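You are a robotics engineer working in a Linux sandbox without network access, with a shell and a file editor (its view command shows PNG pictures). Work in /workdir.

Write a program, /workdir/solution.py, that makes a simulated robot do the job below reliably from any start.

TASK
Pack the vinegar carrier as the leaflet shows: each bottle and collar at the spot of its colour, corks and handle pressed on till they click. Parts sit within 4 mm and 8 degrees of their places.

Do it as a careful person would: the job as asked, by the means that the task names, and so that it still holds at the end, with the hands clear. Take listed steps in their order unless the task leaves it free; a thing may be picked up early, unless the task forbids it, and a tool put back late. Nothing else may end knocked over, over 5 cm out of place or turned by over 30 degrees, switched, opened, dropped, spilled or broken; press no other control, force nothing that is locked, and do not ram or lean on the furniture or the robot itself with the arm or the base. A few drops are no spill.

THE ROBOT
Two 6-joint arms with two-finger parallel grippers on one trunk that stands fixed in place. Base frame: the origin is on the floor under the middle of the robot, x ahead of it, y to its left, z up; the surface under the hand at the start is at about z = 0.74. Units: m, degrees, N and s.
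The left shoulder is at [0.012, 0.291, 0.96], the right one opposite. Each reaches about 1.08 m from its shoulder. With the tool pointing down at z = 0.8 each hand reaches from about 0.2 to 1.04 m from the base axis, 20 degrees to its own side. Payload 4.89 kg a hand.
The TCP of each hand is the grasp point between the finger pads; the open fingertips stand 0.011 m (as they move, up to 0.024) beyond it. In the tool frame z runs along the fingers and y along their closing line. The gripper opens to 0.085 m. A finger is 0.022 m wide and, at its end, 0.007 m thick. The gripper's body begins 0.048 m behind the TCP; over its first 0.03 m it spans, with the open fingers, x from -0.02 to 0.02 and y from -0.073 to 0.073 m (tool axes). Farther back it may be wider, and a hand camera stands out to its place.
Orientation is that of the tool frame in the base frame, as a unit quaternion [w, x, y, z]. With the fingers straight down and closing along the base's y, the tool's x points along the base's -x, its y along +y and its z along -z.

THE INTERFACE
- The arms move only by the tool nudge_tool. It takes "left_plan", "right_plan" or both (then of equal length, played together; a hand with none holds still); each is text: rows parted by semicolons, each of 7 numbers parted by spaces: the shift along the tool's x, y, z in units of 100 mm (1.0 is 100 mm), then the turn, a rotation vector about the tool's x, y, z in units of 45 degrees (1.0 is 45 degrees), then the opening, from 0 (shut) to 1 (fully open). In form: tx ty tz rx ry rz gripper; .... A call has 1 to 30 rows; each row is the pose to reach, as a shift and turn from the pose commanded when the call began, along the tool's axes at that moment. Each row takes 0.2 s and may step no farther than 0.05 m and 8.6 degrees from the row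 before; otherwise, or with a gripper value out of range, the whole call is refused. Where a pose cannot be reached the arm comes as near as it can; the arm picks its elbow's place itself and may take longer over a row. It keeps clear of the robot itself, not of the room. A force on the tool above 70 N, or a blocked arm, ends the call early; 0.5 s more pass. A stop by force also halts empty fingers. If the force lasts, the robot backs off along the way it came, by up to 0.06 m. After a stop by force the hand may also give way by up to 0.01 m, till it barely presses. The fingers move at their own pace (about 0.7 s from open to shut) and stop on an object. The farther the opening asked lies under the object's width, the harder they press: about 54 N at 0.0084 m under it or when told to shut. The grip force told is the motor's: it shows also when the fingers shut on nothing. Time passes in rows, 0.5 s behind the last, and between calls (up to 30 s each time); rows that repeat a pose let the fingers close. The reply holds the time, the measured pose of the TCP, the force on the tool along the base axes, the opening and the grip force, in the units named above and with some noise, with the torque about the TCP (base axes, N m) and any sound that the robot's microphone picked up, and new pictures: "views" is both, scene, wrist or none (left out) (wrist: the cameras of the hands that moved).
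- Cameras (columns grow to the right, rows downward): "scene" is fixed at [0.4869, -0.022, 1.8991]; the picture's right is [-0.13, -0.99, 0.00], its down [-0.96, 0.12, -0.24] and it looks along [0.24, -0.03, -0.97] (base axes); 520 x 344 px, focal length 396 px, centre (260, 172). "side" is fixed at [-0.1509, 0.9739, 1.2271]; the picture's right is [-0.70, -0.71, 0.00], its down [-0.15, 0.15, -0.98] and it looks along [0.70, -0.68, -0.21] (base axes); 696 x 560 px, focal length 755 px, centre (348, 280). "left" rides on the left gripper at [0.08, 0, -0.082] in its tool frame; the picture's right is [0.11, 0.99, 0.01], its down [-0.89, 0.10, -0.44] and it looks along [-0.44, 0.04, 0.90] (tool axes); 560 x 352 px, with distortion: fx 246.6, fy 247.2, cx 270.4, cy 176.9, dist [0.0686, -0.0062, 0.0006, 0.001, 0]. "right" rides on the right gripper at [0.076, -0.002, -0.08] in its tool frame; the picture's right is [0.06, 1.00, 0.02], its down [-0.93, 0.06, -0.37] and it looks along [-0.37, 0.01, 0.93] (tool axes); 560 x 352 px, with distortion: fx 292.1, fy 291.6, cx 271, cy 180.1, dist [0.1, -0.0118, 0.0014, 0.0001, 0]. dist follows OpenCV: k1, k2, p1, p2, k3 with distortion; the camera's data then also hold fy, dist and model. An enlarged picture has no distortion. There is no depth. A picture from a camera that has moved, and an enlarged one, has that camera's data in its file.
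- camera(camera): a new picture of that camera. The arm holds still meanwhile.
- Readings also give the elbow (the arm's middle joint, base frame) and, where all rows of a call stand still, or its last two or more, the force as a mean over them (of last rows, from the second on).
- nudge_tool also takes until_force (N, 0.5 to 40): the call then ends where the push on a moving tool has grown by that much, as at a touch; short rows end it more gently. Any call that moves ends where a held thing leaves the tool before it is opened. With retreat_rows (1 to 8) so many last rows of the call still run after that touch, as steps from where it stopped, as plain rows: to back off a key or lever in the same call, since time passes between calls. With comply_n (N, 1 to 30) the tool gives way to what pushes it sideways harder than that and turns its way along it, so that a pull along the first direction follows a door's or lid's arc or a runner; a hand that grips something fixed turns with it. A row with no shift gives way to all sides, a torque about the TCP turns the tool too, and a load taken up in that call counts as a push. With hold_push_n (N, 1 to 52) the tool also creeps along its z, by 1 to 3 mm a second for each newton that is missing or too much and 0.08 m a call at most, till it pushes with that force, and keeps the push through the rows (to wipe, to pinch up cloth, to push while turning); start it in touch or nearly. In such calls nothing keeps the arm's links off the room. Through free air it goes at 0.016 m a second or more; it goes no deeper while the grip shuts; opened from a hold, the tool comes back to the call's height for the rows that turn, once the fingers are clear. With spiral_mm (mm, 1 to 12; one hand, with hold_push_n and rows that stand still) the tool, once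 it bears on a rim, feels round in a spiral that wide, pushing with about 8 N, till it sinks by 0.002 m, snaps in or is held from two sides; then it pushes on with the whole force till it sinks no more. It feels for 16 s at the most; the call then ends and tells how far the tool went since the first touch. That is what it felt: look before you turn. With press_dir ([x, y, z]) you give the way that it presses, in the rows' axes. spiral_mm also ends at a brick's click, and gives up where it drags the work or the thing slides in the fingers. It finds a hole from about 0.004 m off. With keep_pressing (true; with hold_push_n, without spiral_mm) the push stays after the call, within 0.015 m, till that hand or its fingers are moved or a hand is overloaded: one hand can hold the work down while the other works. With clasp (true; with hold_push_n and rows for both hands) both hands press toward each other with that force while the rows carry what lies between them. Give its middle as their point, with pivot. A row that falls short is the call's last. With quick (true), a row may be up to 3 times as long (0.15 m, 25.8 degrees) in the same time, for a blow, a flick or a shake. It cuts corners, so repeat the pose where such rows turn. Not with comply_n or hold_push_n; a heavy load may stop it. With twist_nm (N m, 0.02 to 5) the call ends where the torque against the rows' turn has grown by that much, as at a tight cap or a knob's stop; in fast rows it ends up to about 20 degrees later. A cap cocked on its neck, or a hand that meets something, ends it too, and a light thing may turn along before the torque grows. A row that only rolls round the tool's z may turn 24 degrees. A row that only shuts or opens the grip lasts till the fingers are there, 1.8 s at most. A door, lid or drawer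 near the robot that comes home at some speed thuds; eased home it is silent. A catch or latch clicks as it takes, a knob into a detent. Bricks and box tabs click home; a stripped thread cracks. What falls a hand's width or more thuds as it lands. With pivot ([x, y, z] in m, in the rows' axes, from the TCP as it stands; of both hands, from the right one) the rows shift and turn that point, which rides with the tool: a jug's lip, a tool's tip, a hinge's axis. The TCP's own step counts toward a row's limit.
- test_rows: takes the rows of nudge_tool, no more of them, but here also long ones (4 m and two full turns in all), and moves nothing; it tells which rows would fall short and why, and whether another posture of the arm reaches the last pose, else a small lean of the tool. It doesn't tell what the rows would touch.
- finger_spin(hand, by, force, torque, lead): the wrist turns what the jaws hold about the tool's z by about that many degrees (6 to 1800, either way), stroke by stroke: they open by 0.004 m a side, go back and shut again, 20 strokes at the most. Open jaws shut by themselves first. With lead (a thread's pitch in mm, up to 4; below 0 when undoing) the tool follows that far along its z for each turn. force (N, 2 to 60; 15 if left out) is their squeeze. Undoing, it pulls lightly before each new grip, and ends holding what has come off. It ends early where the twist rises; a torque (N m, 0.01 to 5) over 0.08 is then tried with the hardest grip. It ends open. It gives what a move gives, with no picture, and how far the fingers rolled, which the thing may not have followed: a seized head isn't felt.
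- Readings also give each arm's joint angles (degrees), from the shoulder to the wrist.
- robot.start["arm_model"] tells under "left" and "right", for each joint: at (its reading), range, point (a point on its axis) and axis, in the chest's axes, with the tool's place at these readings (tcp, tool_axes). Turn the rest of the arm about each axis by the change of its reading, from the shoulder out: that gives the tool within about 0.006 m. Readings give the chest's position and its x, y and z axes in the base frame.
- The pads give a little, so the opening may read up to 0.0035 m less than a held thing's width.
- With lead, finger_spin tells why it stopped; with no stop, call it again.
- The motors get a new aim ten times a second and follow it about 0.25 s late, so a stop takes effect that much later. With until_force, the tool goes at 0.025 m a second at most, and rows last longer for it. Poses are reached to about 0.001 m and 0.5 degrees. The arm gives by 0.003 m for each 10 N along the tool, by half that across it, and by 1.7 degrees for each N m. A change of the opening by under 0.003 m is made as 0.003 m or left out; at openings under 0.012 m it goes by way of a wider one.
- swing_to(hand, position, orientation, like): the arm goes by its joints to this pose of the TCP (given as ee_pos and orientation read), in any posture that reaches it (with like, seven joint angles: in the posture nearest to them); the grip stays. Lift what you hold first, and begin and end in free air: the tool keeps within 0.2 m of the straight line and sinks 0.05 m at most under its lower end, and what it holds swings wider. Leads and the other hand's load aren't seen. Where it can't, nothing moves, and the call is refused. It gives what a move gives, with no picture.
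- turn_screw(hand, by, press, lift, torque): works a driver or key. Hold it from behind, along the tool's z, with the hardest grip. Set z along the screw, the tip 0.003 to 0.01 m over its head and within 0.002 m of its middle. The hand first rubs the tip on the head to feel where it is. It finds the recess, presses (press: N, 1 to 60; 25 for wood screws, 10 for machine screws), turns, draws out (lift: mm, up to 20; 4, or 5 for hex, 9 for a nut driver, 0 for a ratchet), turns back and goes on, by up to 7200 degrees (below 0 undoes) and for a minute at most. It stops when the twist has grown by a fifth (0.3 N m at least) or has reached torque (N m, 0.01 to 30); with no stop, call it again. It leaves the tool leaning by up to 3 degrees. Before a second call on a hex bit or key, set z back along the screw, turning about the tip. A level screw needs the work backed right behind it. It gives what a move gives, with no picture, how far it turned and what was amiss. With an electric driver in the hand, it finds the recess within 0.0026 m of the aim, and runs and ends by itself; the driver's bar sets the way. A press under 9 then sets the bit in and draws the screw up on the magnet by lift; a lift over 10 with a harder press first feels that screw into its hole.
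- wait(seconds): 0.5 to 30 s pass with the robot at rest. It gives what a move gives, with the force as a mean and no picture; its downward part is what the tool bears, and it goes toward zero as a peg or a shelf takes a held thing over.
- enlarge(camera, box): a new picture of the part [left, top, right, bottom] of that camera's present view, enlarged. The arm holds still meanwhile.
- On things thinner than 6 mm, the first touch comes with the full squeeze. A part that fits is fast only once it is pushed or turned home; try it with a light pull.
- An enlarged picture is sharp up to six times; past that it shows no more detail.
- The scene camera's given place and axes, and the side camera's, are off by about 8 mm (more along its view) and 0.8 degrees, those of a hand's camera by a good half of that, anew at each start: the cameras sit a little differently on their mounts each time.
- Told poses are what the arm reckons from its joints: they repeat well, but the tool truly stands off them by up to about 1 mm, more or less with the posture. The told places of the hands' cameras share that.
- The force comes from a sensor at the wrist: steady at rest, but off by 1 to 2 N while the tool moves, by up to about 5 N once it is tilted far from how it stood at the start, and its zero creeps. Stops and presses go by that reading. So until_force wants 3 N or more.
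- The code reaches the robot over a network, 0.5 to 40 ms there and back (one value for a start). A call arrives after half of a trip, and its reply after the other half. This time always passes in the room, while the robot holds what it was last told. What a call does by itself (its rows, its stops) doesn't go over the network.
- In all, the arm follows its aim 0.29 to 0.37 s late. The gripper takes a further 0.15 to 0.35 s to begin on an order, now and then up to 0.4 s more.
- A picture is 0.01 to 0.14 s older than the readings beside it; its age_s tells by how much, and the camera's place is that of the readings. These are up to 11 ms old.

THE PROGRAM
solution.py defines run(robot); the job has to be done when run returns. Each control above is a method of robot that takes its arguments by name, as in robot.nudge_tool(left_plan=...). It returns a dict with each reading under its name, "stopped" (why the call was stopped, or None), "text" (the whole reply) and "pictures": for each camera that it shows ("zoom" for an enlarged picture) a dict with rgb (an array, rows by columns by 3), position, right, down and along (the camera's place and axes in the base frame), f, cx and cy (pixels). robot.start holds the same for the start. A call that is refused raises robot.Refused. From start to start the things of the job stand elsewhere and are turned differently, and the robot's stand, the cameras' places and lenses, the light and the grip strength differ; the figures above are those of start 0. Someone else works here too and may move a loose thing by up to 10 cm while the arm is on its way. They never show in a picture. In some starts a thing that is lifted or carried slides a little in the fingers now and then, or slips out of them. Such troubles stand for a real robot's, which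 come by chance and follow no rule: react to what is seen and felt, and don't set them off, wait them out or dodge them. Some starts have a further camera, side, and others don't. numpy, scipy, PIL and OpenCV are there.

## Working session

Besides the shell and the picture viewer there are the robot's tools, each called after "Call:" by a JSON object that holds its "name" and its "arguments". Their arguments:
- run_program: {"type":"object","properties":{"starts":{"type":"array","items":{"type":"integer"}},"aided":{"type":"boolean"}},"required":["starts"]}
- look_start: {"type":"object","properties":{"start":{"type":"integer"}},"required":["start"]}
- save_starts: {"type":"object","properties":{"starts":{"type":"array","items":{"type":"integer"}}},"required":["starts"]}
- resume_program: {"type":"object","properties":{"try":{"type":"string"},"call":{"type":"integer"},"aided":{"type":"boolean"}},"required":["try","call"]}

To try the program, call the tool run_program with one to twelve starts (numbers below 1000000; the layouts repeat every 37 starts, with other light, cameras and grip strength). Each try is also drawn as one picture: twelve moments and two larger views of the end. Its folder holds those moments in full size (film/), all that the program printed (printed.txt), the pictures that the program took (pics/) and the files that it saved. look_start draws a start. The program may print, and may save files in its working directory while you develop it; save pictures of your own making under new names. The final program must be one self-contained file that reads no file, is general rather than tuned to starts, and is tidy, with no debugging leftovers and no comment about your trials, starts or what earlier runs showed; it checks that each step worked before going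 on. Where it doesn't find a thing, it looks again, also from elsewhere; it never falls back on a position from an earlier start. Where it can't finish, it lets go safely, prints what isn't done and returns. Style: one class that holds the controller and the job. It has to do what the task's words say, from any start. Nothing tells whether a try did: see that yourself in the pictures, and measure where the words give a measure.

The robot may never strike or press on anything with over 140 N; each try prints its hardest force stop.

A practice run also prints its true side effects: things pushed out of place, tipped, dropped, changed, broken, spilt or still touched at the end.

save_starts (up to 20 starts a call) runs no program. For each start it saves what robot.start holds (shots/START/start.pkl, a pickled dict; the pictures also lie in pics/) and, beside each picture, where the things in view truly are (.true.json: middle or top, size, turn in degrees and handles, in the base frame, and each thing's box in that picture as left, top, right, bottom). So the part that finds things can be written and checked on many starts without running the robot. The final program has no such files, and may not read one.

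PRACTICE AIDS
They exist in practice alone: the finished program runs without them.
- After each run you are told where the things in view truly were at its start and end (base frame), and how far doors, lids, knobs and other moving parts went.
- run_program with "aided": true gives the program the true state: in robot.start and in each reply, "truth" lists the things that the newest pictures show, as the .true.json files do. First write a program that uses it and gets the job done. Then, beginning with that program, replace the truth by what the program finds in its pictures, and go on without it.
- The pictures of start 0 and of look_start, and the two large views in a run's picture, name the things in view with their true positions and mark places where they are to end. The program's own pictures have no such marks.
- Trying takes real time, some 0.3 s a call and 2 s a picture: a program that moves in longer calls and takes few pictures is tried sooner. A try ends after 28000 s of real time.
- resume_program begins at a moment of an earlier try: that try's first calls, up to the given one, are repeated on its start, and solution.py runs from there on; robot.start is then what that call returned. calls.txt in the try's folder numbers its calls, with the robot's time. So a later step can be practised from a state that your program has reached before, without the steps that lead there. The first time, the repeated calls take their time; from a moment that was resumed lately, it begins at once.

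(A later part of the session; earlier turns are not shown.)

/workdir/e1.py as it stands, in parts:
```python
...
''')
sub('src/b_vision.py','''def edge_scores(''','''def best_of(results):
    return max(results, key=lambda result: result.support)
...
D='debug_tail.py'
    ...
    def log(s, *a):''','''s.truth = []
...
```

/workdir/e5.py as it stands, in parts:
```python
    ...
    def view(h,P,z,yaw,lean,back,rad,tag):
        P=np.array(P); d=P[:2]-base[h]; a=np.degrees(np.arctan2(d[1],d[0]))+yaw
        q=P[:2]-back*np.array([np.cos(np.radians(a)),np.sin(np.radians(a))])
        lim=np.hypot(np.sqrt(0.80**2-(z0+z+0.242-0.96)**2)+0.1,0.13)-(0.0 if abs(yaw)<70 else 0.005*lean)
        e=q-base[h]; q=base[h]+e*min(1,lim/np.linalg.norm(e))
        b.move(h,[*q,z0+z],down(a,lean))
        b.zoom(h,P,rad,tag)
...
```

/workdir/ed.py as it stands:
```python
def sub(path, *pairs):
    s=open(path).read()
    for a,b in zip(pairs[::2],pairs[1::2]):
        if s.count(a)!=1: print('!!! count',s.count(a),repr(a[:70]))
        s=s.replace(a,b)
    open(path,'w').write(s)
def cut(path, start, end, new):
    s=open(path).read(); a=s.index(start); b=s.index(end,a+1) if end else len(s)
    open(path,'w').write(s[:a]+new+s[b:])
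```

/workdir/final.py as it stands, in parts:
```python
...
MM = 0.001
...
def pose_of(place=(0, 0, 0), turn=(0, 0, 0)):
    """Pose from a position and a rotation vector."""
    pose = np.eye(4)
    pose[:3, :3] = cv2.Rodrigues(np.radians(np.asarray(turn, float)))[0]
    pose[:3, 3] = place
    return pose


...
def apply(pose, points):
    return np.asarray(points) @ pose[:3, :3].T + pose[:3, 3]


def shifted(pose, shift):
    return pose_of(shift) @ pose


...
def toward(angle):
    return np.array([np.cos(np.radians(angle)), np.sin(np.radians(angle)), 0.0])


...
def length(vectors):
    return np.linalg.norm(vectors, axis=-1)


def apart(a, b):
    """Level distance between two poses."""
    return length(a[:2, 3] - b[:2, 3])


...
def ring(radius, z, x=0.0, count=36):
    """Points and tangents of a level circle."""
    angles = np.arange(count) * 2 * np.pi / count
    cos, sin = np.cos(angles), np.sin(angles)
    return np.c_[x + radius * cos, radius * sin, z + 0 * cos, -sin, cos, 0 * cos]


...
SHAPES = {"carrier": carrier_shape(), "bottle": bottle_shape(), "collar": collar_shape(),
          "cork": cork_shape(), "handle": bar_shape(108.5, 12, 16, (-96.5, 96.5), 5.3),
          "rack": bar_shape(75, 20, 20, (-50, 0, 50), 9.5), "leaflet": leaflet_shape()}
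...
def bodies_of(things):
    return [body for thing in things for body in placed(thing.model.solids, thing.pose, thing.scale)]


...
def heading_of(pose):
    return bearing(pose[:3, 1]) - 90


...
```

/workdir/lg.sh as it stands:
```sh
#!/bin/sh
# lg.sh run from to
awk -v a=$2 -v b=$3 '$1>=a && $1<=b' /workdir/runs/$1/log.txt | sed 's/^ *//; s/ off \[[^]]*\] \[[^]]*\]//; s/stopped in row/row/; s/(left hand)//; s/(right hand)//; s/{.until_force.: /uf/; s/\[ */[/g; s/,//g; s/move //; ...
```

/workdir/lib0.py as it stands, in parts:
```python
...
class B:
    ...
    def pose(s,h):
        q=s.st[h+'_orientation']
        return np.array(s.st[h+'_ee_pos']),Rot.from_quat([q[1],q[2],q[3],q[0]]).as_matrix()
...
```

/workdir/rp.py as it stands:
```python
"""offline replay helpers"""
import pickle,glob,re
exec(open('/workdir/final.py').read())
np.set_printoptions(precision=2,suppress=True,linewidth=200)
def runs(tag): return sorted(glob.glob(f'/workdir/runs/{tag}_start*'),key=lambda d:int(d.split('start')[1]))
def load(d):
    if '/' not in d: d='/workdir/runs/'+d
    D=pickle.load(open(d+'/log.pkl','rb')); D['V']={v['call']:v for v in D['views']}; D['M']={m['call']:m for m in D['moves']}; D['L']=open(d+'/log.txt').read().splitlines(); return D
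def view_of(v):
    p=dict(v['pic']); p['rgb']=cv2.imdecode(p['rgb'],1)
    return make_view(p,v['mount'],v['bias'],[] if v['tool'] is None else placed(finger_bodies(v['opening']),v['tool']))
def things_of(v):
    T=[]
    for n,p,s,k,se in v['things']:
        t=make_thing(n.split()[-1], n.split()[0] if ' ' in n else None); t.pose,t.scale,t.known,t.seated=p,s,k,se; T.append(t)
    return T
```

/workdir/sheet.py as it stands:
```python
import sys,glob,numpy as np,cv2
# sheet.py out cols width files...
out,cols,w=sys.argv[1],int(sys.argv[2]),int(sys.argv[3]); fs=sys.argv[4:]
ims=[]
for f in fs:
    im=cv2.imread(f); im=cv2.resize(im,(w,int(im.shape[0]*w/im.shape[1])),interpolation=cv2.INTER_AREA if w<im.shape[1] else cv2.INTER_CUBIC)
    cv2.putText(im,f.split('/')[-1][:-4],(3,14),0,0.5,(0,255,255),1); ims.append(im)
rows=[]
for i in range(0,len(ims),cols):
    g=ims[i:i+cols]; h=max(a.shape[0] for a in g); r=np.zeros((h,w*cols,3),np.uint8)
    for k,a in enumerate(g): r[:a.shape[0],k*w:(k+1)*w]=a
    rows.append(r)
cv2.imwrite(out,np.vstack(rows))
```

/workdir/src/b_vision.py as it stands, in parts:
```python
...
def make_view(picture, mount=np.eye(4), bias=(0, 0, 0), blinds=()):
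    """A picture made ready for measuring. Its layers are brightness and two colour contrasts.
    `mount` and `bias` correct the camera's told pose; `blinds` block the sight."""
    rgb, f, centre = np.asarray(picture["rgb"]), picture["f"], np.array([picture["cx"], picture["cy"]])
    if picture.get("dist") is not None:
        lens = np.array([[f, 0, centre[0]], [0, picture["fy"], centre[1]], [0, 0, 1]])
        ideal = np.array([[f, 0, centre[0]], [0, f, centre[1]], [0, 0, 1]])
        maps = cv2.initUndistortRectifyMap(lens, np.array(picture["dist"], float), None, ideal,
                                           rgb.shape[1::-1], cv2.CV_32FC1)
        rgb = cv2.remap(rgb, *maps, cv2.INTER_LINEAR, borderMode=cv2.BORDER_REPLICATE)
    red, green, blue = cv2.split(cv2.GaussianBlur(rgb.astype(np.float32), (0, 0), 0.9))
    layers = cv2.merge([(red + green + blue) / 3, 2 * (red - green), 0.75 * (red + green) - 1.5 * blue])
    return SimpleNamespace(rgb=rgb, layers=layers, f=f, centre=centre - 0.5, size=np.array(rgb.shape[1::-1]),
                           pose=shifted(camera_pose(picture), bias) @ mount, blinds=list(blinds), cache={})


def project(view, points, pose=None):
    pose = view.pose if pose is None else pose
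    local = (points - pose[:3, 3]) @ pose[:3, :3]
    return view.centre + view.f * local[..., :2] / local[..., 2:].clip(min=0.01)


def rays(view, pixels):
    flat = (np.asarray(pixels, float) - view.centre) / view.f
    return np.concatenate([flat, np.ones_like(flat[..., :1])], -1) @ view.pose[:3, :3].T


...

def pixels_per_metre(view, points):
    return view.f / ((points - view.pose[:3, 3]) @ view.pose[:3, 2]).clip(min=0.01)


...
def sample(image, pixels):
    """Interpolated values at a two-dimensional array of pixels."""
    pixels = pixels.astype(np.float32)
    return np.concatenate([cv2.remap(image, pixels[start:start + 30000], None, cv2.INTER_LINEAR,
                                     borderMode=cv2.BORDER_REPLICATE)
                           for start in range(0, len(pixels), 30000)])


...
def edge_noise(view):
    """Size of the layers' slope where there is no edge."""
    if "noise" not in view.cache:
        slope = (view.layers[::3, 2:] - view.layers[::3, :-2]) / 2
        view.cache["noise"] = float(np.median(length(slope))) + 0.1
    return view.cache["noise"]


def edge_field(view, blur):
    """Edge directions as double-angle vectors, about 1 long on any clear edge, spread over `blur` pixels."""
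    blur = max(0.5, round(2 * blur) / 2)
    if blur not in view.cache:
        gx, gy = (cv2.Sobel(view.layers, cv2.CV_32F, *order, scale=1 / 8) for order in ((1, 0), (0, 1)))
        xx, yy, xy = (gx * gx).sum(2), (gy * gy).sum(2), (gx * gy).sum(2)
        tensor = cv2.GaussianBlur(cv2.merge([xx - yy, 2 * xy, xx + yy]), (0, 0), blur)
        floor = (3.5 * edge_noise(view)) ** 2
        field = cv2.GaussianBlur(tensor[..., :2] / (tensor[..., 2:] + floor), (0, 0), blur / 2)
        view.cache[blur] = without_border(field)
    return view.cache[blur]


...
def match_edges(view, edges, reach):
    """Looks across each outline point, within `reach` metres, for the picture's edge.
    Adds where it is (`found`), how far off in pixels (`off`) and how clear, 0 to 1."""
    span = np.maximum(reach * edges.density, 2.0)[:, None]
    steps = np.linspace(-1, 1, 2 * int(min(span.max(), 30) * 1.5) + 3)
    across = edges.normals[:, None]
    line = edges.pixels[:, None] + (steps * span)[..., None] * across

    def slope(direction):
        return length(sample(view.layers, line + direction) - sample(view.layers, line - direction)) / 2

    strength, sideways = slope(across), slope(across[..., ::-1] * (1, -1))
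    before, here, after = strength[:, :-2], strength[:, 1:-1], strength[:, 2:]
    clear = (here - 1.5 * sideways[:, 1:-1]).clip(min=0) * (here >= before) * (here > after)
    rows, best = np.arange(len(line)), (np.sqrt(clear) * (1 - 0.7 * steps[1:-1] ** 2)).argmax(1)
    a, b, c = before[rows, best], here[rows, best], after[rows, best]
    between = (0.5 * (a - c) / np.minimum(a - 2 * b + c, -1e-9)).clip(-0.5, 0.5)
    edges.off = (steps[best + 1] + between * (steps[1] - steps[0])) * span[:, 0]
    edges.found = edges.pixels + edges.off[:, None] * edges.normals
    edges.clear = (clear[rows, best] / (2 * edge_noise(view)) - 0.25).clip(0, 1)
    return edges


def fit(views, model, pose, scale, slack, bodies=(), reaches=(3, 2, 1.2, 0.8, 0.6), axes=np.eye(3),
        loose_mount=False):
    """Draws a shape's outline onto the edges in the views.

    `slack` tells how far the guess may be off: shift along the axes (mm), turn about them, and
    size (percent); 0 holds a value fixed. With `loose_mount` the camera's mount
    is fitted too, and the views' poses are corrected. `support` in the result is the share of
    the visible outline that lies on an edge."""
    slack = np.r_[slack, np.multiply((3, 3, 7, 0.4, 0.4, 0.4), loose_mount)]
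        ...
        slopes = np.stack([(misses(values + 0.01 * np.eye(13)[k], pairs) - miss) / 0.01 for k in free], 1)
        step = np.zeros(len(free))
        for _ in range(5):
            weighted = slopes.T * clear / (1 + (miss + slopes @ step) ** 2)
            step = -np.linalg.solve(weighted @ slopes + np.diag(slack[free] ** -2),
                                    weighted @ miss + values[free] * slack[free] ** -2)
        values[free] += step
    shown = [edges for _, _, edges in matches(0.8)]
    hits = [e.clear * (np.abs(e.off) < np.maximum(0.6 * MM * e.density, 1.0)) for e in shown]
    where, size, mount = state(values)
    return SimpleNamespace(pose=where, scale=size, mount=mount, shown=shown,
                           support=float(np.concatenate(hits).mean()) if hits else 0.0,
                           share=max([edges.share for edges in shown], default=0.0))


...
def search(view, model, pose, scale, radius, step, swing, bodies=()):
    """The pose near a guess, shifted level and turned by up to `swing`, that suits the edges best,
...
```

View /workdir/v/a.png

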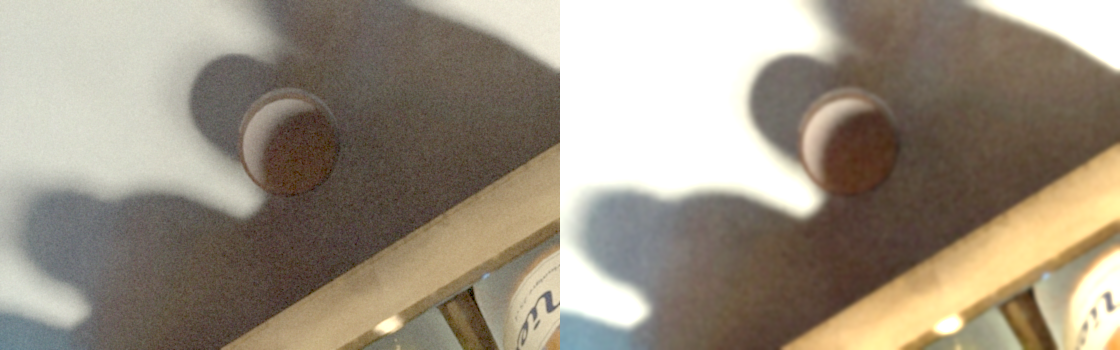

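```bash
cd /workdir && nproc && cat > e2.py <<'EOF'
from ed import *
B='src/b_vision.py'
cut(B,'def rays(','def pixels_per_metre','')
sub(B,'''    red, green, blue = cv2.split(cv2.GaussianBlur(rgb.astype(np.float32), (0, 0), 0.9))
    layers = cv2.merge([(red + green + blue) / 3, 2 * (red - green), 0.75 * (red + green) - 1.5 * blue])
''','''    red, green, blue = cv2.split(cv2.GaussianBlur(rgb.astype(np.float32), (0, 0), P_CB))
    brightness = cv2.GaussianBlur(rgb.astype(np.float32).mean(2), (0, 0), P_LB)
    layers = cv2.merge([brightness, P_CW * (red - green), P_CW * (0.4 * (red + green) - 0.8 * blue)])
''','''    def slope(direction):
        return length(sample(view.layers, line + direction) - sample(view.layers, line - direction)) / 2

    strength, sideways = slope(across), slope(across[..., ::-1] * (1, -1))
''','''    along = across[..., ::-1] * (1, -1)
    strip = [line + part * along * (P_T * MM * edges.density).clip(max=8)[:, None, None] for part in np.linspace(-1, 1, 5)]

    def slope(direction):
        return length(sum(sample(view.layers, at + direction) - sample(view.layers, at - direction) for at in strip)) / 10

    strength, sideways = slope(across), slope(along)
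''','''(clear[rows, best] / (2 * edge_noise(view)) - 0.25)''','''(clear[rows, best] * np.sqrt(1 + 0.5 * (P_T * MM * edges.density).clip(max=8)) / (P_N * edge_noise(view)) - P_O)''',
'''    hits = [e.clear * (np.abs(e.off) < np.maximum(0.6 * MM * e.density, 1.0)) for e in shown]
''','',
'''support=float(np.concatenate(hits).mean()) if hits else 0.0,''','''support=float(np.mean([support_of(edges) for edges in shown] or [0])),''',
'''def fit(views,''','''def support_of(edges):
    """The share of an outline that lies on edges, halfway to that of its worst direction."""
    hits = edges.clear * (np.abs(edges.off) < np.maximum(0.6 * MM * edges.density, 1.0))
    facing = (edges.normals @ ring(1, 0)[:, :2].T) ** 2 + 0.005
    return (hits.mean() + (hits @ facing / facing.sum(0)).min()) / 2


def fit(views,''','floor = (3.5 * edge_noise(view)) ** 2','floor = (P_F * edge_noise(view)) ** 2')
EOF
python3 e2.py; cat src/*.py > final.py; cat > bench.py <<'EOF'
import rp,sys; from rp import *
from multiprocessing import Pool
cv2.setNumThreads(1)
N={'red bottle': 'rasp', 'green bottle': 'tarr', 'yellow bottle': 'honey', 'red collar': 'red neck', 'green collar': 'green neck', 'yellow collar': 'yellow neck'}
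def one(a):
    d,P=a; rp.__dict__.update(P); D=load(d); out=[]; seen=set()
    for l in D['L']:
        m=re.search(r'^ *(\d+).*measure (\w+) ([a-z ]+) (True|False) sup (\S+) sh (\S+) \[([^]]*)\] d \[([^]]*)\]',l)
        if not m or m[3] in('leaflet','rack') or float(m[6])<.2 or (int(m[1])<62 and m[2]!='scene'): continue
        v=D['V'][int(m[1])]; T=things_of(v); g=np.array(m[7].split(),float)*MM; g[:2]-=np.array(m[8].split(),float)*MM
        C=[t for t in T if t.name==m[3]]; t=min(C,key=lambda t:length(t.pose[:3,3]-g) if t.pose is not None else .02)
        if t.pose is None and not t.model.round: continue
        key=(m[2],m[3],tuple((g*30).round()),None if v['tool'] is None else round(v['tool'][2,3]*50))
        if key in seen: continue
        seen.add(key)
        X=[x for x in v['truth'] if N.get(t.name,t.name) in x['name']]
        if not X: continue
        x=min(X,key=lambda x:length(g[:2]-x['centre'][:2])); tr=np.array(x['centre'][:2])
        if length(tr-g[:2])>(.018 if m[2]!='scene' else .035): continue
        w=view_of(v); B=bodies_of([u for u in T if u.known and u is not t])
        guess=pose_of(g,(0,0,heading_of(t.pose) if t.pose is not None else 0))
        def go(guess,doubt):
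            _,p=search(w,t.model,guess,t.scale,doubt,max(MM,doubt/10),300*doubt,B)
            return fit([w],t.model,p,t.scale,(5,5,0,0,0,0 if t.model.round else 3,0),B)
        r=go(guess,.008 if t.seated or t.kind=='carrier' else .02); neg=0
        if not t.seated and t.kind!='carrier':
            for a in(0,90,180,270):
                n=go(shifted(r.pose,.028*toward(a+heading_of(guess))),.018)
                if n.share>.5 and apart(n.pose,r.pose)>.006: neg=max(neg,n.support)
        out.append((('s' if m[2]=='scene' else 'h')+t.kind+'*'*t.seated,r.support,neg,length(r.pose[:2,3]-(tr if m[2]!='scene' else np.array(m[7].split(),float)[:2]*MM))/MM,d[-11:],m[1]))
    return out
base=dict(P_CB=.9,P_LB=.9,P_CW=2,P_T=0,P_N=2,P_O=.25,P_F=3.5)
if __name__=='__main__':
  for a in sys.argv[2:]:
    P={**base,**eval('dict(%s)'%a)}
    with Pool() as p: R=sum(p.map(one,[(d,P) for d in runs(sys.argv[1])],1),[])
    print('##',a)
    for k in sorted({r[0] for r in R}):
        A=np.array([r[1:4] for r in R if r[0]==k])
        print('%s%d pos %.2f %.2f neg %.2f %.2f e %.2f %.1f'%(k,len(A),A[:,0].min(),np.percentile(A[:,0],15),np.percentile(A[:,1],85),A[:,1].max(),np.median(A[:,2]),A[:,2].max()),end=' | ')
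    print()
EOF
time python3 bench.py 011 "" "P_CB=1.6,P_LB=1,P_CW=1.5,P_T=1.2,P_O=.5" | sed 's/0\././g'
```

```text
2
## 
hbottle66 pos .11 .72 neg .31 .46 e .75 1.0 | hbottle*107 pos .70 .83 neg .00 .00 e .67 1.7 | hcarrier24 pos .58 .66 neg .00 .00 e .77 5.0 | hcollar69 pos .62 .97 neg .29 .35 e .69 1.8 | hcollar*27 pos .77 .91 neg .00 .00 e .53 1.2 | hcork47 pos .54 .75 neg .30 .39 e .97 1.8 | hcork*21 pos .75 .82 neg .00 .00 e .95 2.3 | hhandle16 pos .65 .87 neg .46 .53 e .75 1.8 | hhandle*6 pos .61 .62 neg .00 .00 e .82 .9 | sbottle22 pos .55 .59 neg .34 .37 e 4.40 15.2 | scarrier1 pos .31 .31 neg .00 .00 e 3.02 3.0 | scollar36 pos .85 .94 neg .29 .45 e 1.65 5.1 | scork36 pos .42 .63 neg .35 .42 e 1.69 8.5 | 
## P_CB=1.6,P_LB=1,P_CW=1.5,P_T=1.2,P_O=.5
hbottle66 pos .12 .69 neg .31 .40 e .62 9.6 | hbottle*107 pos .77 .85 neg .00 .00 e .68 1.6 | hcarrier24 pos .48 .63 neg .00 .00 e .86 5.0 | hcollar69 pos .57 .97 neg .35 .43 e .69 1.8 | hcollar*27 pos .80 .89 neg .00 .00 e .53 1.2 | hcork47 pos .50 .74 neg .33 .38 e .94 2.2 | hcork*21 pos .92 .95 neg .00 .00 e .97 2.3 | hhandle16 pos .67 .86 neg .49 .58 e .79 1.8 | hhandle*6 pos .60 .66 neg .00 .00 e .82 .9 | sbottle22 pos .44 .56 neg .30 .38 e 4.42 15.2 | scarrier1 pos .22 .22 neg .00 .00 e 4.91 4.9 | scollar36 pos .85 .93 neg .30 .42 e 1.67 5.0 | scork36 pos .45 .54 neg .35 .39 e 1.98 8.4 | 
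real	0m50.558s
user	1m38.059s
sys	0m1.720s
```

```bash
cd /workdir && python3 - <<'EOF'
from ed import *
sub('src/b_vision.py','''    """The share of an outline that lies on edges, halfway to that of its worst direction."""
''','''    """The share of an outline that lies on edges: in all, and of the parts that face the worst way."""
''','''    return (hits.mean() + (hits @ facing / facing.sum(0)).min()) / 2
''','''    return hits.mean(), (hits @ facing / facing.sum(0)).min()
''','''    return SimpleNamespace(pose=where, scale=size, mount=mount, shown=shown,
                           support=float(np.mean([support_of(edges) for edges in shown] or [0])),
''','''    support, weakest = np.mean([support_of(edges) for edges in shown] or [(0, 0)], 0)
    return SimpleNamespace(model=model, pose=where, scale=size, mount=mount, support=support, weakest=weakest, shown=shown,
''')
sub('bench.py',"    print()\n","    print(); print([(r[0],'%.2f'%r[1],'%.1f'%r[3],r[4][-2:],r[5]) for r in R if r[0][0]=='h' and (r[1]<.62 or r[3]>2.2)])\n")
EOF
cat src/*.py > final.py; python3 bench.py 011 "" "P_CB=1.6,P_LB=1,P_CW=1.5,P_T=1.2,P_O=.5" "P_CB=1.4,P_LB=.9,P_CW=1.5,P_T=1.5,P_O=.3,P_F=2.5"  | sed "s/0\././g; s/'//g"
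```

```text
## 
hbottle66 pos .14 .77 neg .34 .47 e .75 1.0 | hbottle*107 pos .76 .86 neg .00 .00 e .67 1.7 | hcarrier24 pos .65 .73 neg .00 .00 e .77 5.0 | hcollar69 pos .67 .98 neg .34 .37 e .69 1.8 | hcollar*27 pos .85 .93 neg .00 .00 e .53 1.2 | hcork47 pos .57 .77 neg .33 .49 e .97 1.8 | hcork*21 pos .78 .85 neg .00 .00 e .95 2.3 | hhandle16 pos .80 .93 neg .72 .78 e .75 1.8 | hhandle*6 pos .72 .73 neg .00 .00 e .82 .9 | sbottle22 pos .59 .63 neg .37 .43 e 4.40 15.2 | scarrier1 pos .33 .33 neg .00 .00 e 3.02 3.0 | scollar36 pos .88 .96 neg .32 .48 e 1.65 5.1 | scork36 pos .46 .66 neg .37 .44 e 1.69 8.5 | 
[(hbottle, .45, 1.2, t5, 68), (hcork*, .94, 2.3, t6, 194), (hbottle, .14, 1.0, t7, 83), (hcarrier, .72, 5.0, t9, 83), (hcork, .57, .9, t9, 174), (hcork, .61, 1.2, t9, 309), (hbottle, .59, 1.1, 10, 69), (hcarrier, .82, 3.1, 11, 75), (hbottle, .28, 1.6, 12, 69)]
## P_CB=1.6,P_LB=1,P_CW=1.5,P_T=1.2,P_O=.5
hbottle66 pos .14 .73 neg .34 .41 e .62 9.6 | hbottle*107 pos .81 .88 neg .00 .00 e .68 1.6 | hcarrier24 pos .63 .71 neg .00 .00 e .86 5.0 | hcollar69 pos .63 .98 neg .38 .47 e .69 1.8 | hcollar*27 pos .89 .93 neg .00 .00 e .53 1.2 | hcork47 pos .53 .79 neg .37 .50 e .94 2.2 | hcork*21 pos .94 .95 neg .00 .00 e .97 2.3 | hhandle16 pos .82 .92 neg .75 .78 e .79 1.8 | hhandle*6 pos .72 .73 neg .00 .00 e .82 .9 | sbottle22 pos .48 .59 neg .34 .40 e 4.42 15.2 | scarrier1 pos .24 .24 neg .00 .00 e 4.91 4.9 | scollar36 pos .88 .95 neg .34 .44 e 1.67 5.0 | scork36 pos .48 .57 neg .40 .46 e 1.98 8.4 | 
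[(hcarrier, .63, 4.1, t1, 75), (hbottle, .44, 1.4, t5, 68), (hcork*, .99, 2.3, t6, 194), (hbottle, .14, 9.6, t7, 83), (hcork, .53, 1.8, t7, 250), (hcarrier, .73, 5.0, t9, 83), (hbottle, .59, 1.1, 10, 69), (hcarrier, .79, 3.1, 11, 75), (hbottle, .25, 1.6, 12, 69)]
## P_CB=1.4,P_LB=.9,P_CW=1.5,P_T=1.5,P_O=.3,P_F=2.5
hbottle66 pos .19 .75 neg .38 .49 e .63 1.5 | hbottle*107 pos .80 .89 neg .00 .00 e .68 1.6 | hcarrier24 pos .64 .73 neg .00 .00 e .85 5.0 | hcollar69 pos .65 .98 neg .43 .50 e .69 1.8 | hcollar*27 pos .91 .94 neg .00 .00 e .53 1.2 | hcork47 pos .58 .79 neg .39 .59 e .94 2.2 | hcork*21 pos .95 .97 neg .00 .00 e .97 2.3 | hhandle16 pos .82 .92 neg .75 .78 e .78 1.8 | hhandle*6 pos .72 .77 neg .00 .00 e .83 1.0 | sbottle22 pos .54 .64 neg .34 .42 e 4.39 15.2 | scarrier1 pos .25 .25 neg .00 .00 e 4.96 5.0 | scollar36 pos .89 .95 neg .36 .46 e 1.68 5.0 | scork36 pos .49 .58 neg .39 .48 e 1.92 8.3 | 
[(hcarrier, .64, 4.0, t1, 75), (hbottle, .53, .8, t5, 68), (hcork*, .99, 2.3, t6, 194), (hbottle, .19, 1.5, t7, 83), (hcork, .58, 1.4, t7, 250), (hcarrier, .73, 5.0, t9, 83), (hbottle, .62, 1.1, 10, 69), (hcarrier, .80, 3.2, 11, 75), (hbottle, .28, 1.7, 12, 69)]
```

```bash
cd /workdir && ./lg.sh 011_start7 83 83; ./lg.sh 011_start12 69 70; ./lg.sh 011_start5 68 68; ./lg.sh 011_start9 83 83; ./lg.sh 011_start11 75 75; grep -E 'right cork False' runs/011_start9/log.txt | cut -c1-50 | tr '\n' ';'; python3 sheet.py v/a.png 3 500 runs/011_start7/m083* runs/011_start12/m069* runs/011_start5/m068* runs/011_start9/m083* runs/011_start11/m075* runs/011_start7/m250*
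```

```text
83 M left red bottle False sup 0.14 sh 0.75 [880.7 165.3 736.8] d [8.2 -4.1] err [9.7 -2.7 0.6] tilt 0
69 M left yellow bottle False sup 0.28 sh 0.85 [760.5 296.5 736.3] d [-1.7 1. ] err [1.5 -0.5 1.1] tilt 0
70 l 1 [538.1 198.7 1036. ] F [-0.3 0.3 -0.2] op 42.8/42.4 g 0 
68 M left yellow bottle False sup 0.47 sh 0.80 [781. 303.2 754.7] d [-0.3 0.6] err [1. -0.8 4.8] tilt 0
83 M right carrier True sup 0.72 sh 0.95 [711.2 -2.3 736.2] d [-2.5 0.8] err [-2.8 1.7 1.7] tilt 0 yaw -0.8
75 M left carrier True sup 0.82 sh 0.68 [634.5 -11.7 735.8] d [1.6 -1.9] err [1.5 -2.7 0.3] tilt 0 yaw -0.3
267 366.4 measure right cork False sup 0.37 sh 1.0;269 366.4 measure right cork False sup 0.33 sh 1.0;277 374.9 measure right cork False sup 0.41 sh 1.0;278 374.9 measure right cork False sup 0.30 sh 1.0;286 383.3 measure right cork False sup 0.46 sh 1.0;288 383.3 measure right cork False sup 0.49 sh 1.0;289 383.3 measure right cork False sup 0.24 sh 0.8;295 392.7 measure right cork False sup 0.42 sh 1.0;297 392.7 measure right cork False sup 0.30 sh 1.0;298 392.7 measure right cork False sup 0.26 sh 0.6;304 401.1 measure right cork False sup 0.38 sh 1.0;
```

View /workdir/v/a.png

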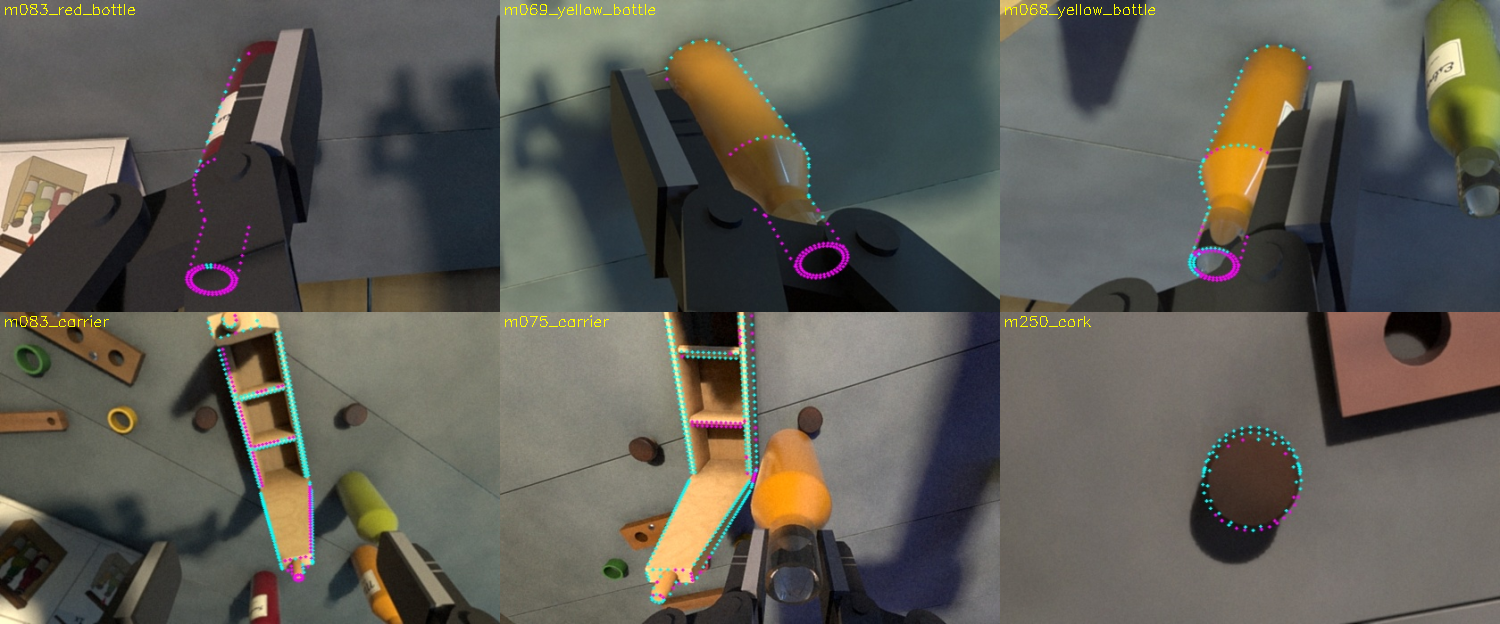

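```bash
cd /workdir && cat > t6.py <<'EOF'
import rp; from rp import *; from bench import base
D9,D11,D1=load('011_start9'),load('011_start11'),load('011_start1')
for a in ["","P_CB=1.6,P_LB=1,P_CW=1.5,P_T=1.2,P_O=.5","P_CB=1.4,P_LB=.9,P_CW=1.5,P_T=1.5,P_O=.3,P_F=2.5","P_CB=.9,P_LB=.9,P_CW=1,P_T=1.5,P_O=.4,P_F=2.5","P_CB=1.2,P_LB=.8,P_CW=1,P_T=1.5,P_O=.4,P_F=2.5"]:
    rp.__dict__.update({**base,**eval('dict(%s)'%a)}); o=[]
    for c in(267,277,286,295,304):
        v=D9['V'][c]; w=view_of(v); T=things_of(v); t=T[-1]; g=pose_of((.7594,-.061,v['table']))
        _,p=search(w,t.model,g,t.scale,.025,.0025,0); r=fit([w],t.model,p,t.scale,(5,5,0,0,0,0,0))
        r2=fit([w],t.model,pose_of((.76,-.07,v['table'])),t.scale,(5,5,0,0,0,0,0),reaches=(1.2,.8,.6))
        o.append('%.2f e%.1f (%.2f)'%(r.support,length(r.pose[:2,3]-(.76,-.07))*1000,r2.support))
    for D,c in((D11,75),(D1,75),(D9,83)):
        v=D['V'][c]; w=view_of(v); T=things_of(v); t=T[1]; x=[x for x in v['truth'] if 'carr' in x['name']][0]; B=bodies_of([u for u in T if u.known and u is not t])
        _,p=search(w,t.model,t.pose,t.scale,.008,.001,2.4,B)
        for p,R in((p,(3,2,1.2,.8,.6)),(t.pose,(1.2,.8,.6))):
            r=fit([w],t.model,p,t.scale,(5,5,0,0,0,3,0),B,R); o.append('C%.2f e%.1f'%(r.support,length(r.pose[:2,3]-x['centre'][:2])*1000))
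    print(' '.join(o).replace('0.','.'))
EOF
python3 t6.py; grep -h calib runs/011_start{1,9,11}/log.txt | cut -c1-70; ./lg.sh 011_start11 74 80
```

```text
.38 e3.2 (.36) .59 e.9 (.60) .43 e3.1 (.53) .41 e3.1 (.48) .48 e1.5 (.35) C.82 e3.1 C.79 e2.0 C.73 e.3 C.73 e.2 C.72 e5.0 C.43 e1.0
.49 e3.2 (.63) .88 e.8 (.88) .52 e3.2 (.82) .53 e3.0 (.71) .83 e1.5 (.68) C.79 e3.1 C.77 e2.0 C.63 e4.1 C.72 e.2 C.73 e5.0 C.43 e1.0
.82 e1.5 (.69) .92 e.7 (.90) .54 e3.1 (.85) .56 e3.0 (.75) .86 e1.5 (.67) C.80 e3.2 C.79 e2.0 C.64 e4.0 C.72 e.3 C.73 e5.0 C.43 e1.0
.52 e3.1 (.61) .91 e.8 (.90) .49 e3.2 (.82) .52 e3.0 (.77) .82 e1.6 (.64) C.82 e3.2 C.81 e2.0 C.64 e4.0 C.73 e.3 C.75 e5.0 C.43 e.9
.52 e3.2 (.67) .92 e.8 (.90) .51 e3.1 (.85) .52 e3.0 (.78) .84 e1.5 (.65) C.82 e3.2 C.82 e1.9 C.64 e4.0 C.73 e.3 C.78 e5.0 C.45 e.9
 30  37.5 calib left sup 0.87 scale 0.9783 [-3.   2.8 -4.7] [ 0.2 -0.2
 60  86.5 calib right sup 0.93 scale 0.9791 [ 0.6 -0.1  1.5] [-0.2  0.
 30  39.2 calib left sup 0.90 scale 0.9732 [-0.3  5.6 -1.7] [ 0.1 -0. 
 91 130.9 calib right sup 0.84 scale 0.9699 [-1.6  2.2  1.8] [-0.2  0.
 30  37.9 calib left sup 0.89 scale 0.9475 [-1.1 -0.3  7.1] [0.3 0.1 0
 61  89.2 calib right sup 0.87 scale 0.9454 [-8.  -3.5  3.8] [-0.2  0.
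74 grip yellow bottle sup 0.80 sh 0.95 [0.5 -0.4 77.6] d [0.2 -0.4 -0.8] [0.1 0. -0. ] err [-0.2 -0.1 0.9] tilt 0
75 M left carrier True sup 0.82 sh 0.68 [634.5 -11.7 735.8] d [1.6 -1.9] err [1.5 -2.7 0.3] tilt 0 yaw -0.3
76 l 8 [689.3 -35.1 959.7] F [-0.3 -0.1 -2.9] op 23.5/0.0 g 64 
77 l 21 [689.3 -34.9 903. ] F [0.0 -0.2 -2.3] op 23.5/0.0 g 64 uf5} row 21 : touch 
78 l 3 [689.2 -34.9 903. ] F [0.3 -0.4 -0.3] op 40.0/39.6 g 0 
79 l 4 [689.6 -35.3 1035.6] F [-0.4 0.0 -0.8] op 40.0/39.6 g 0 
80 M left yellow bottle True sup 0.97 sh 0.98 [688.6 -34.6 743.4] d [0.2 0.3] err [-0.4 -0.6 0.7] tilt 0
80 == pack green bottle
```

```bash
cd /workdir && python3 - <<'EOF'
from rp import *
for s in (11,9):
  D=load('011_start%d'%s); last=None
  for v in D['views']:
    for x in v['truth']:
        if 'carr' in x['name']:
            k=(x['centre'],x['size'],x['yaw'],x['tilt'],x['foot_top_z'])
            if k!=last: print(v['call'],k)
            last=k
EOF
grep 'carrier True' runs/011_start11/log.txt | cut -c1-140;  grep 'carrier True' runs/011_start9/log.txt | cut -c1-140 | tail -6
```

```text
3 ([0.888, 0.035, 0.84], [0.193, 0.063, 0.208], -23.0, 0, [0.736, 0.944])
46 ([0.633, -0.009, 0.84], [0.193, 0.063, 0.208], -23.0, 0, [0.736, 0.944])
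80 ([0.634, -0.01, 0.84], [0.193, 0.063, 0.208], -23.0, 0, [0.736, 0.944])
401 ([0.635, -0.01, 0.84], [0.193, 0.063, 0.208], -23.0, 0, [0.736, 0.944])
3 ([0.88, 0.01, 0.842], [0.198, 0.065, 0.214], -118.0, 0, [0.736, 0.949])
47 ([0.668, -0.003, 0.842], [0.198, 0.065, 0.214], -124.0, 0, [0.736, 0.949])
76 ([0.714, -0.004, 0.842], [0.198, 0.065, 0.214], -136.0, 0, [0.736, 0.949])
338 ([0.716, -0.003, 0.843], [0.198, 0.065, 0.214], -137.0, 0, [0.735, 0.95])
342 ([0.715, -0.004, 0.842], [0.198, 0.065, 0.214], -137.0, 0, [0.736, 0.949])
346 ([0.717, -0.003, 0.843], [0.198, 0.065, 0.214], -137.0, 0, [0.735, 0.95])
350 ([0.714, -0.006, 0.842], [0.198, 0.065, 0.214], -137.0, 0, [0.736, 0.949])
356 ([0.715, -0.005, 0.842], [0.198, 0.065, 0.214], -138.0, 0, [0.736, 0.949])
360 ([0.716, -0.004, 0.843], [0.198, 0.065, 0.214], -138.0, 0, [0.735, 0.95])
364 ([0.715, -0.005, 0.842], [0.198, 0.065, 0.214], -138.0, 0, [0.736, 0.949])
368 ([0.717, -0.005, 0.843], [0.198, 0.065, 0.214], -138.0, 0, [0.735, 0.951])
372 ([0.715, -0.006, 0.842], [0.198, 0.065, 0.214], -138.0, 0, [0.736, 0.949])
  5   4.8 measure scene carrier True sup 0.84 sh 1.00 [894.3  48.2 740. ] d [-4.6 -1.4] err [ 6.3 13.2  4.3] tilt 0 yaw 0.1
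 22  25.1 measure left carrier True sup 0.88 sh 0.95 [887.8  36.6 735.8] d [ -6.5 -11.6] err [-0.2  1.6  0.1] tilt 0 yaw 0.1
 32  41.1 measure left carrier True sup 0.90 sh 1.00 [887.5  34.4 735.8] d [ 0.4 -0.1] err [-0.5 -0.6  0.5] tilt 0 yaw -0.2
 37  43.4 measure left carrier True sup 0.90 sh 0.94 [887.8  34.4 735.8] d [ 0.4 -0. ] err [-0.2 -0.6  0.5] tilt 0 yaw -0.2
 46  60.0 measure left carrier True sup 0.86 sh 1.00 [633.2  -9.8 735.8] d [0.3 0.8] err [ 0.2 -0.8  0.5] tilt 0 yaw -0.1
 53  75.3 measure right carrier True sup 0.88 sh 1.00 [631.1  -1.3 735.8] d [-2.1  8.5] err [-1.9  7.7  0.5] tilt 0 yaw -0.1
 75 111.0 measure left carrier True sup 0.82 sh 0.68 [634.5 -11.7 735.8] d [ 1.6 -1.9] err [ 1.5 -2.7  0.3] tilt 0 yaw -0.3
 93 137.0 measure left carrier True sup 0.73 sh 0.77 [633.5 -10.8 735.8] d [-1.   0.9] err [-0.5 -0.8  0.3] tilt 0 yaw -0.1
111 165.4 measure left carrier True sup 0.78 sh 0.73 [633.9 -11.4 735.8] d [ 0.4 -0.6] err [-0.1 -1.4  0.3] tilt 0 yaw -0.5
 67  81.5 measure left carrier True sup 0.97 sh 0.85 [668.   -2.  736.2] d [ 0.3 -0. ] err [-0.   1.   1.7] tilt 0 yaw -0.2
 76  97.1 measure left carrier True sup 0.96 sh 0.90 [713.8  -3.2 736.2] d [ 0.8 -1.2] err [-0.2  0.8  1.7] tilt 0 yaw -0.4
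 83 115.7 measure right carrier True sup 0.72 sh 0.95 [711.2  -2.3 736.2] d [-2.5  0.8] err [-2.8  1.7  1.7] tilt 0 yaw -0.8
105 151.6 measure left carrier True sup 0.77 sh 0.54 [713.2  -4.9 736.2] d [-0.3 -1.5] err [-0.8 -0.9  1.4] tilt 0 yaw -0.4
123 177.7 measure left carrier True sup 0.81 sh 0.62 [714.3  -4.7 736.2] d [1.1 0.2] err [ 0.3 -0.7  1.4] tilt 0 yaw -0.3
142 213.1 measure left carrier True sup 0.89 sh 0.56 [712.9  -3.5 736.2] d [-1.4  1.2] err [-1.1  0.5  1.4] tilt 0 yaw 0.1
```

```bash
cd /workdir && cat > t7.py <<'EOF'
import rp; from rp import *; from bench import base
rp.__dict__.update(base); M=SHAPES['bottle']
def rg(w,p,s):
    px=project(w,apply(p,M.skin*s)); c=np.log(sample(w.rgb.astype(np.float32),px[None])[0]+6); c=c[np.argsort(c[:,2]-c[:,1])[:8]]
    return np.median(c[:,0]-c[:,1])
A={k:[] for k in('sg','sy','hg','hy')}
for d in runs('011'):
    D=load(d); o={k:[] for k in A}
    for l in D['L']:
        m=re.search(r'^ *(\d+).*measure (\w+) (green|yellow) bottle True sup (\S+) sh (\S+) \[([^]]*)\]',l)
        if m:
            v=D['V'][int(m[1])]; p=pose_of(np.array(m[6].split(),float)*MM)
            x=min([x for x in v['truth'] if 'vinegar' in x['name']],key=lambda x:length(p[:2,3]-x['centre'][:2]))
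            if p[2,3]<v['table']+.004: o[('s' if m[2]=='scene' else 'h')+('g' if 'tarr' in x['name'] else 'y')].append(rg(view_of(v),p,v['things'][1][2]))
    for k in A: A[k]+=o[k]
for k in A: print(k,np.percentile(A[k],[0,10,50,90,100]))
EOF
python3 t7.py; grep -h '\*\*' runs/011_start{9,10,11,12}/log.txt | grep -v -E '8[2-9].\.\]|9..\.\]' | head
```

```text
sg [-0.11 -0.1  -0.01  0.09  0.1 ]
sy [0.28 0.29 0.42 0.5  0.53]
hg [-0.11 -0.09 -0.05  0.03  0.05]
hy [0.3  0.31 0.37 0.45 0.47]
177 261.3 ** moved green neck collar [ 802. -330.  743.] by 43 tilt 0
180 264.0 ** moved green neck collar [ 801. -386.  743.] by 56 tilt 0
```

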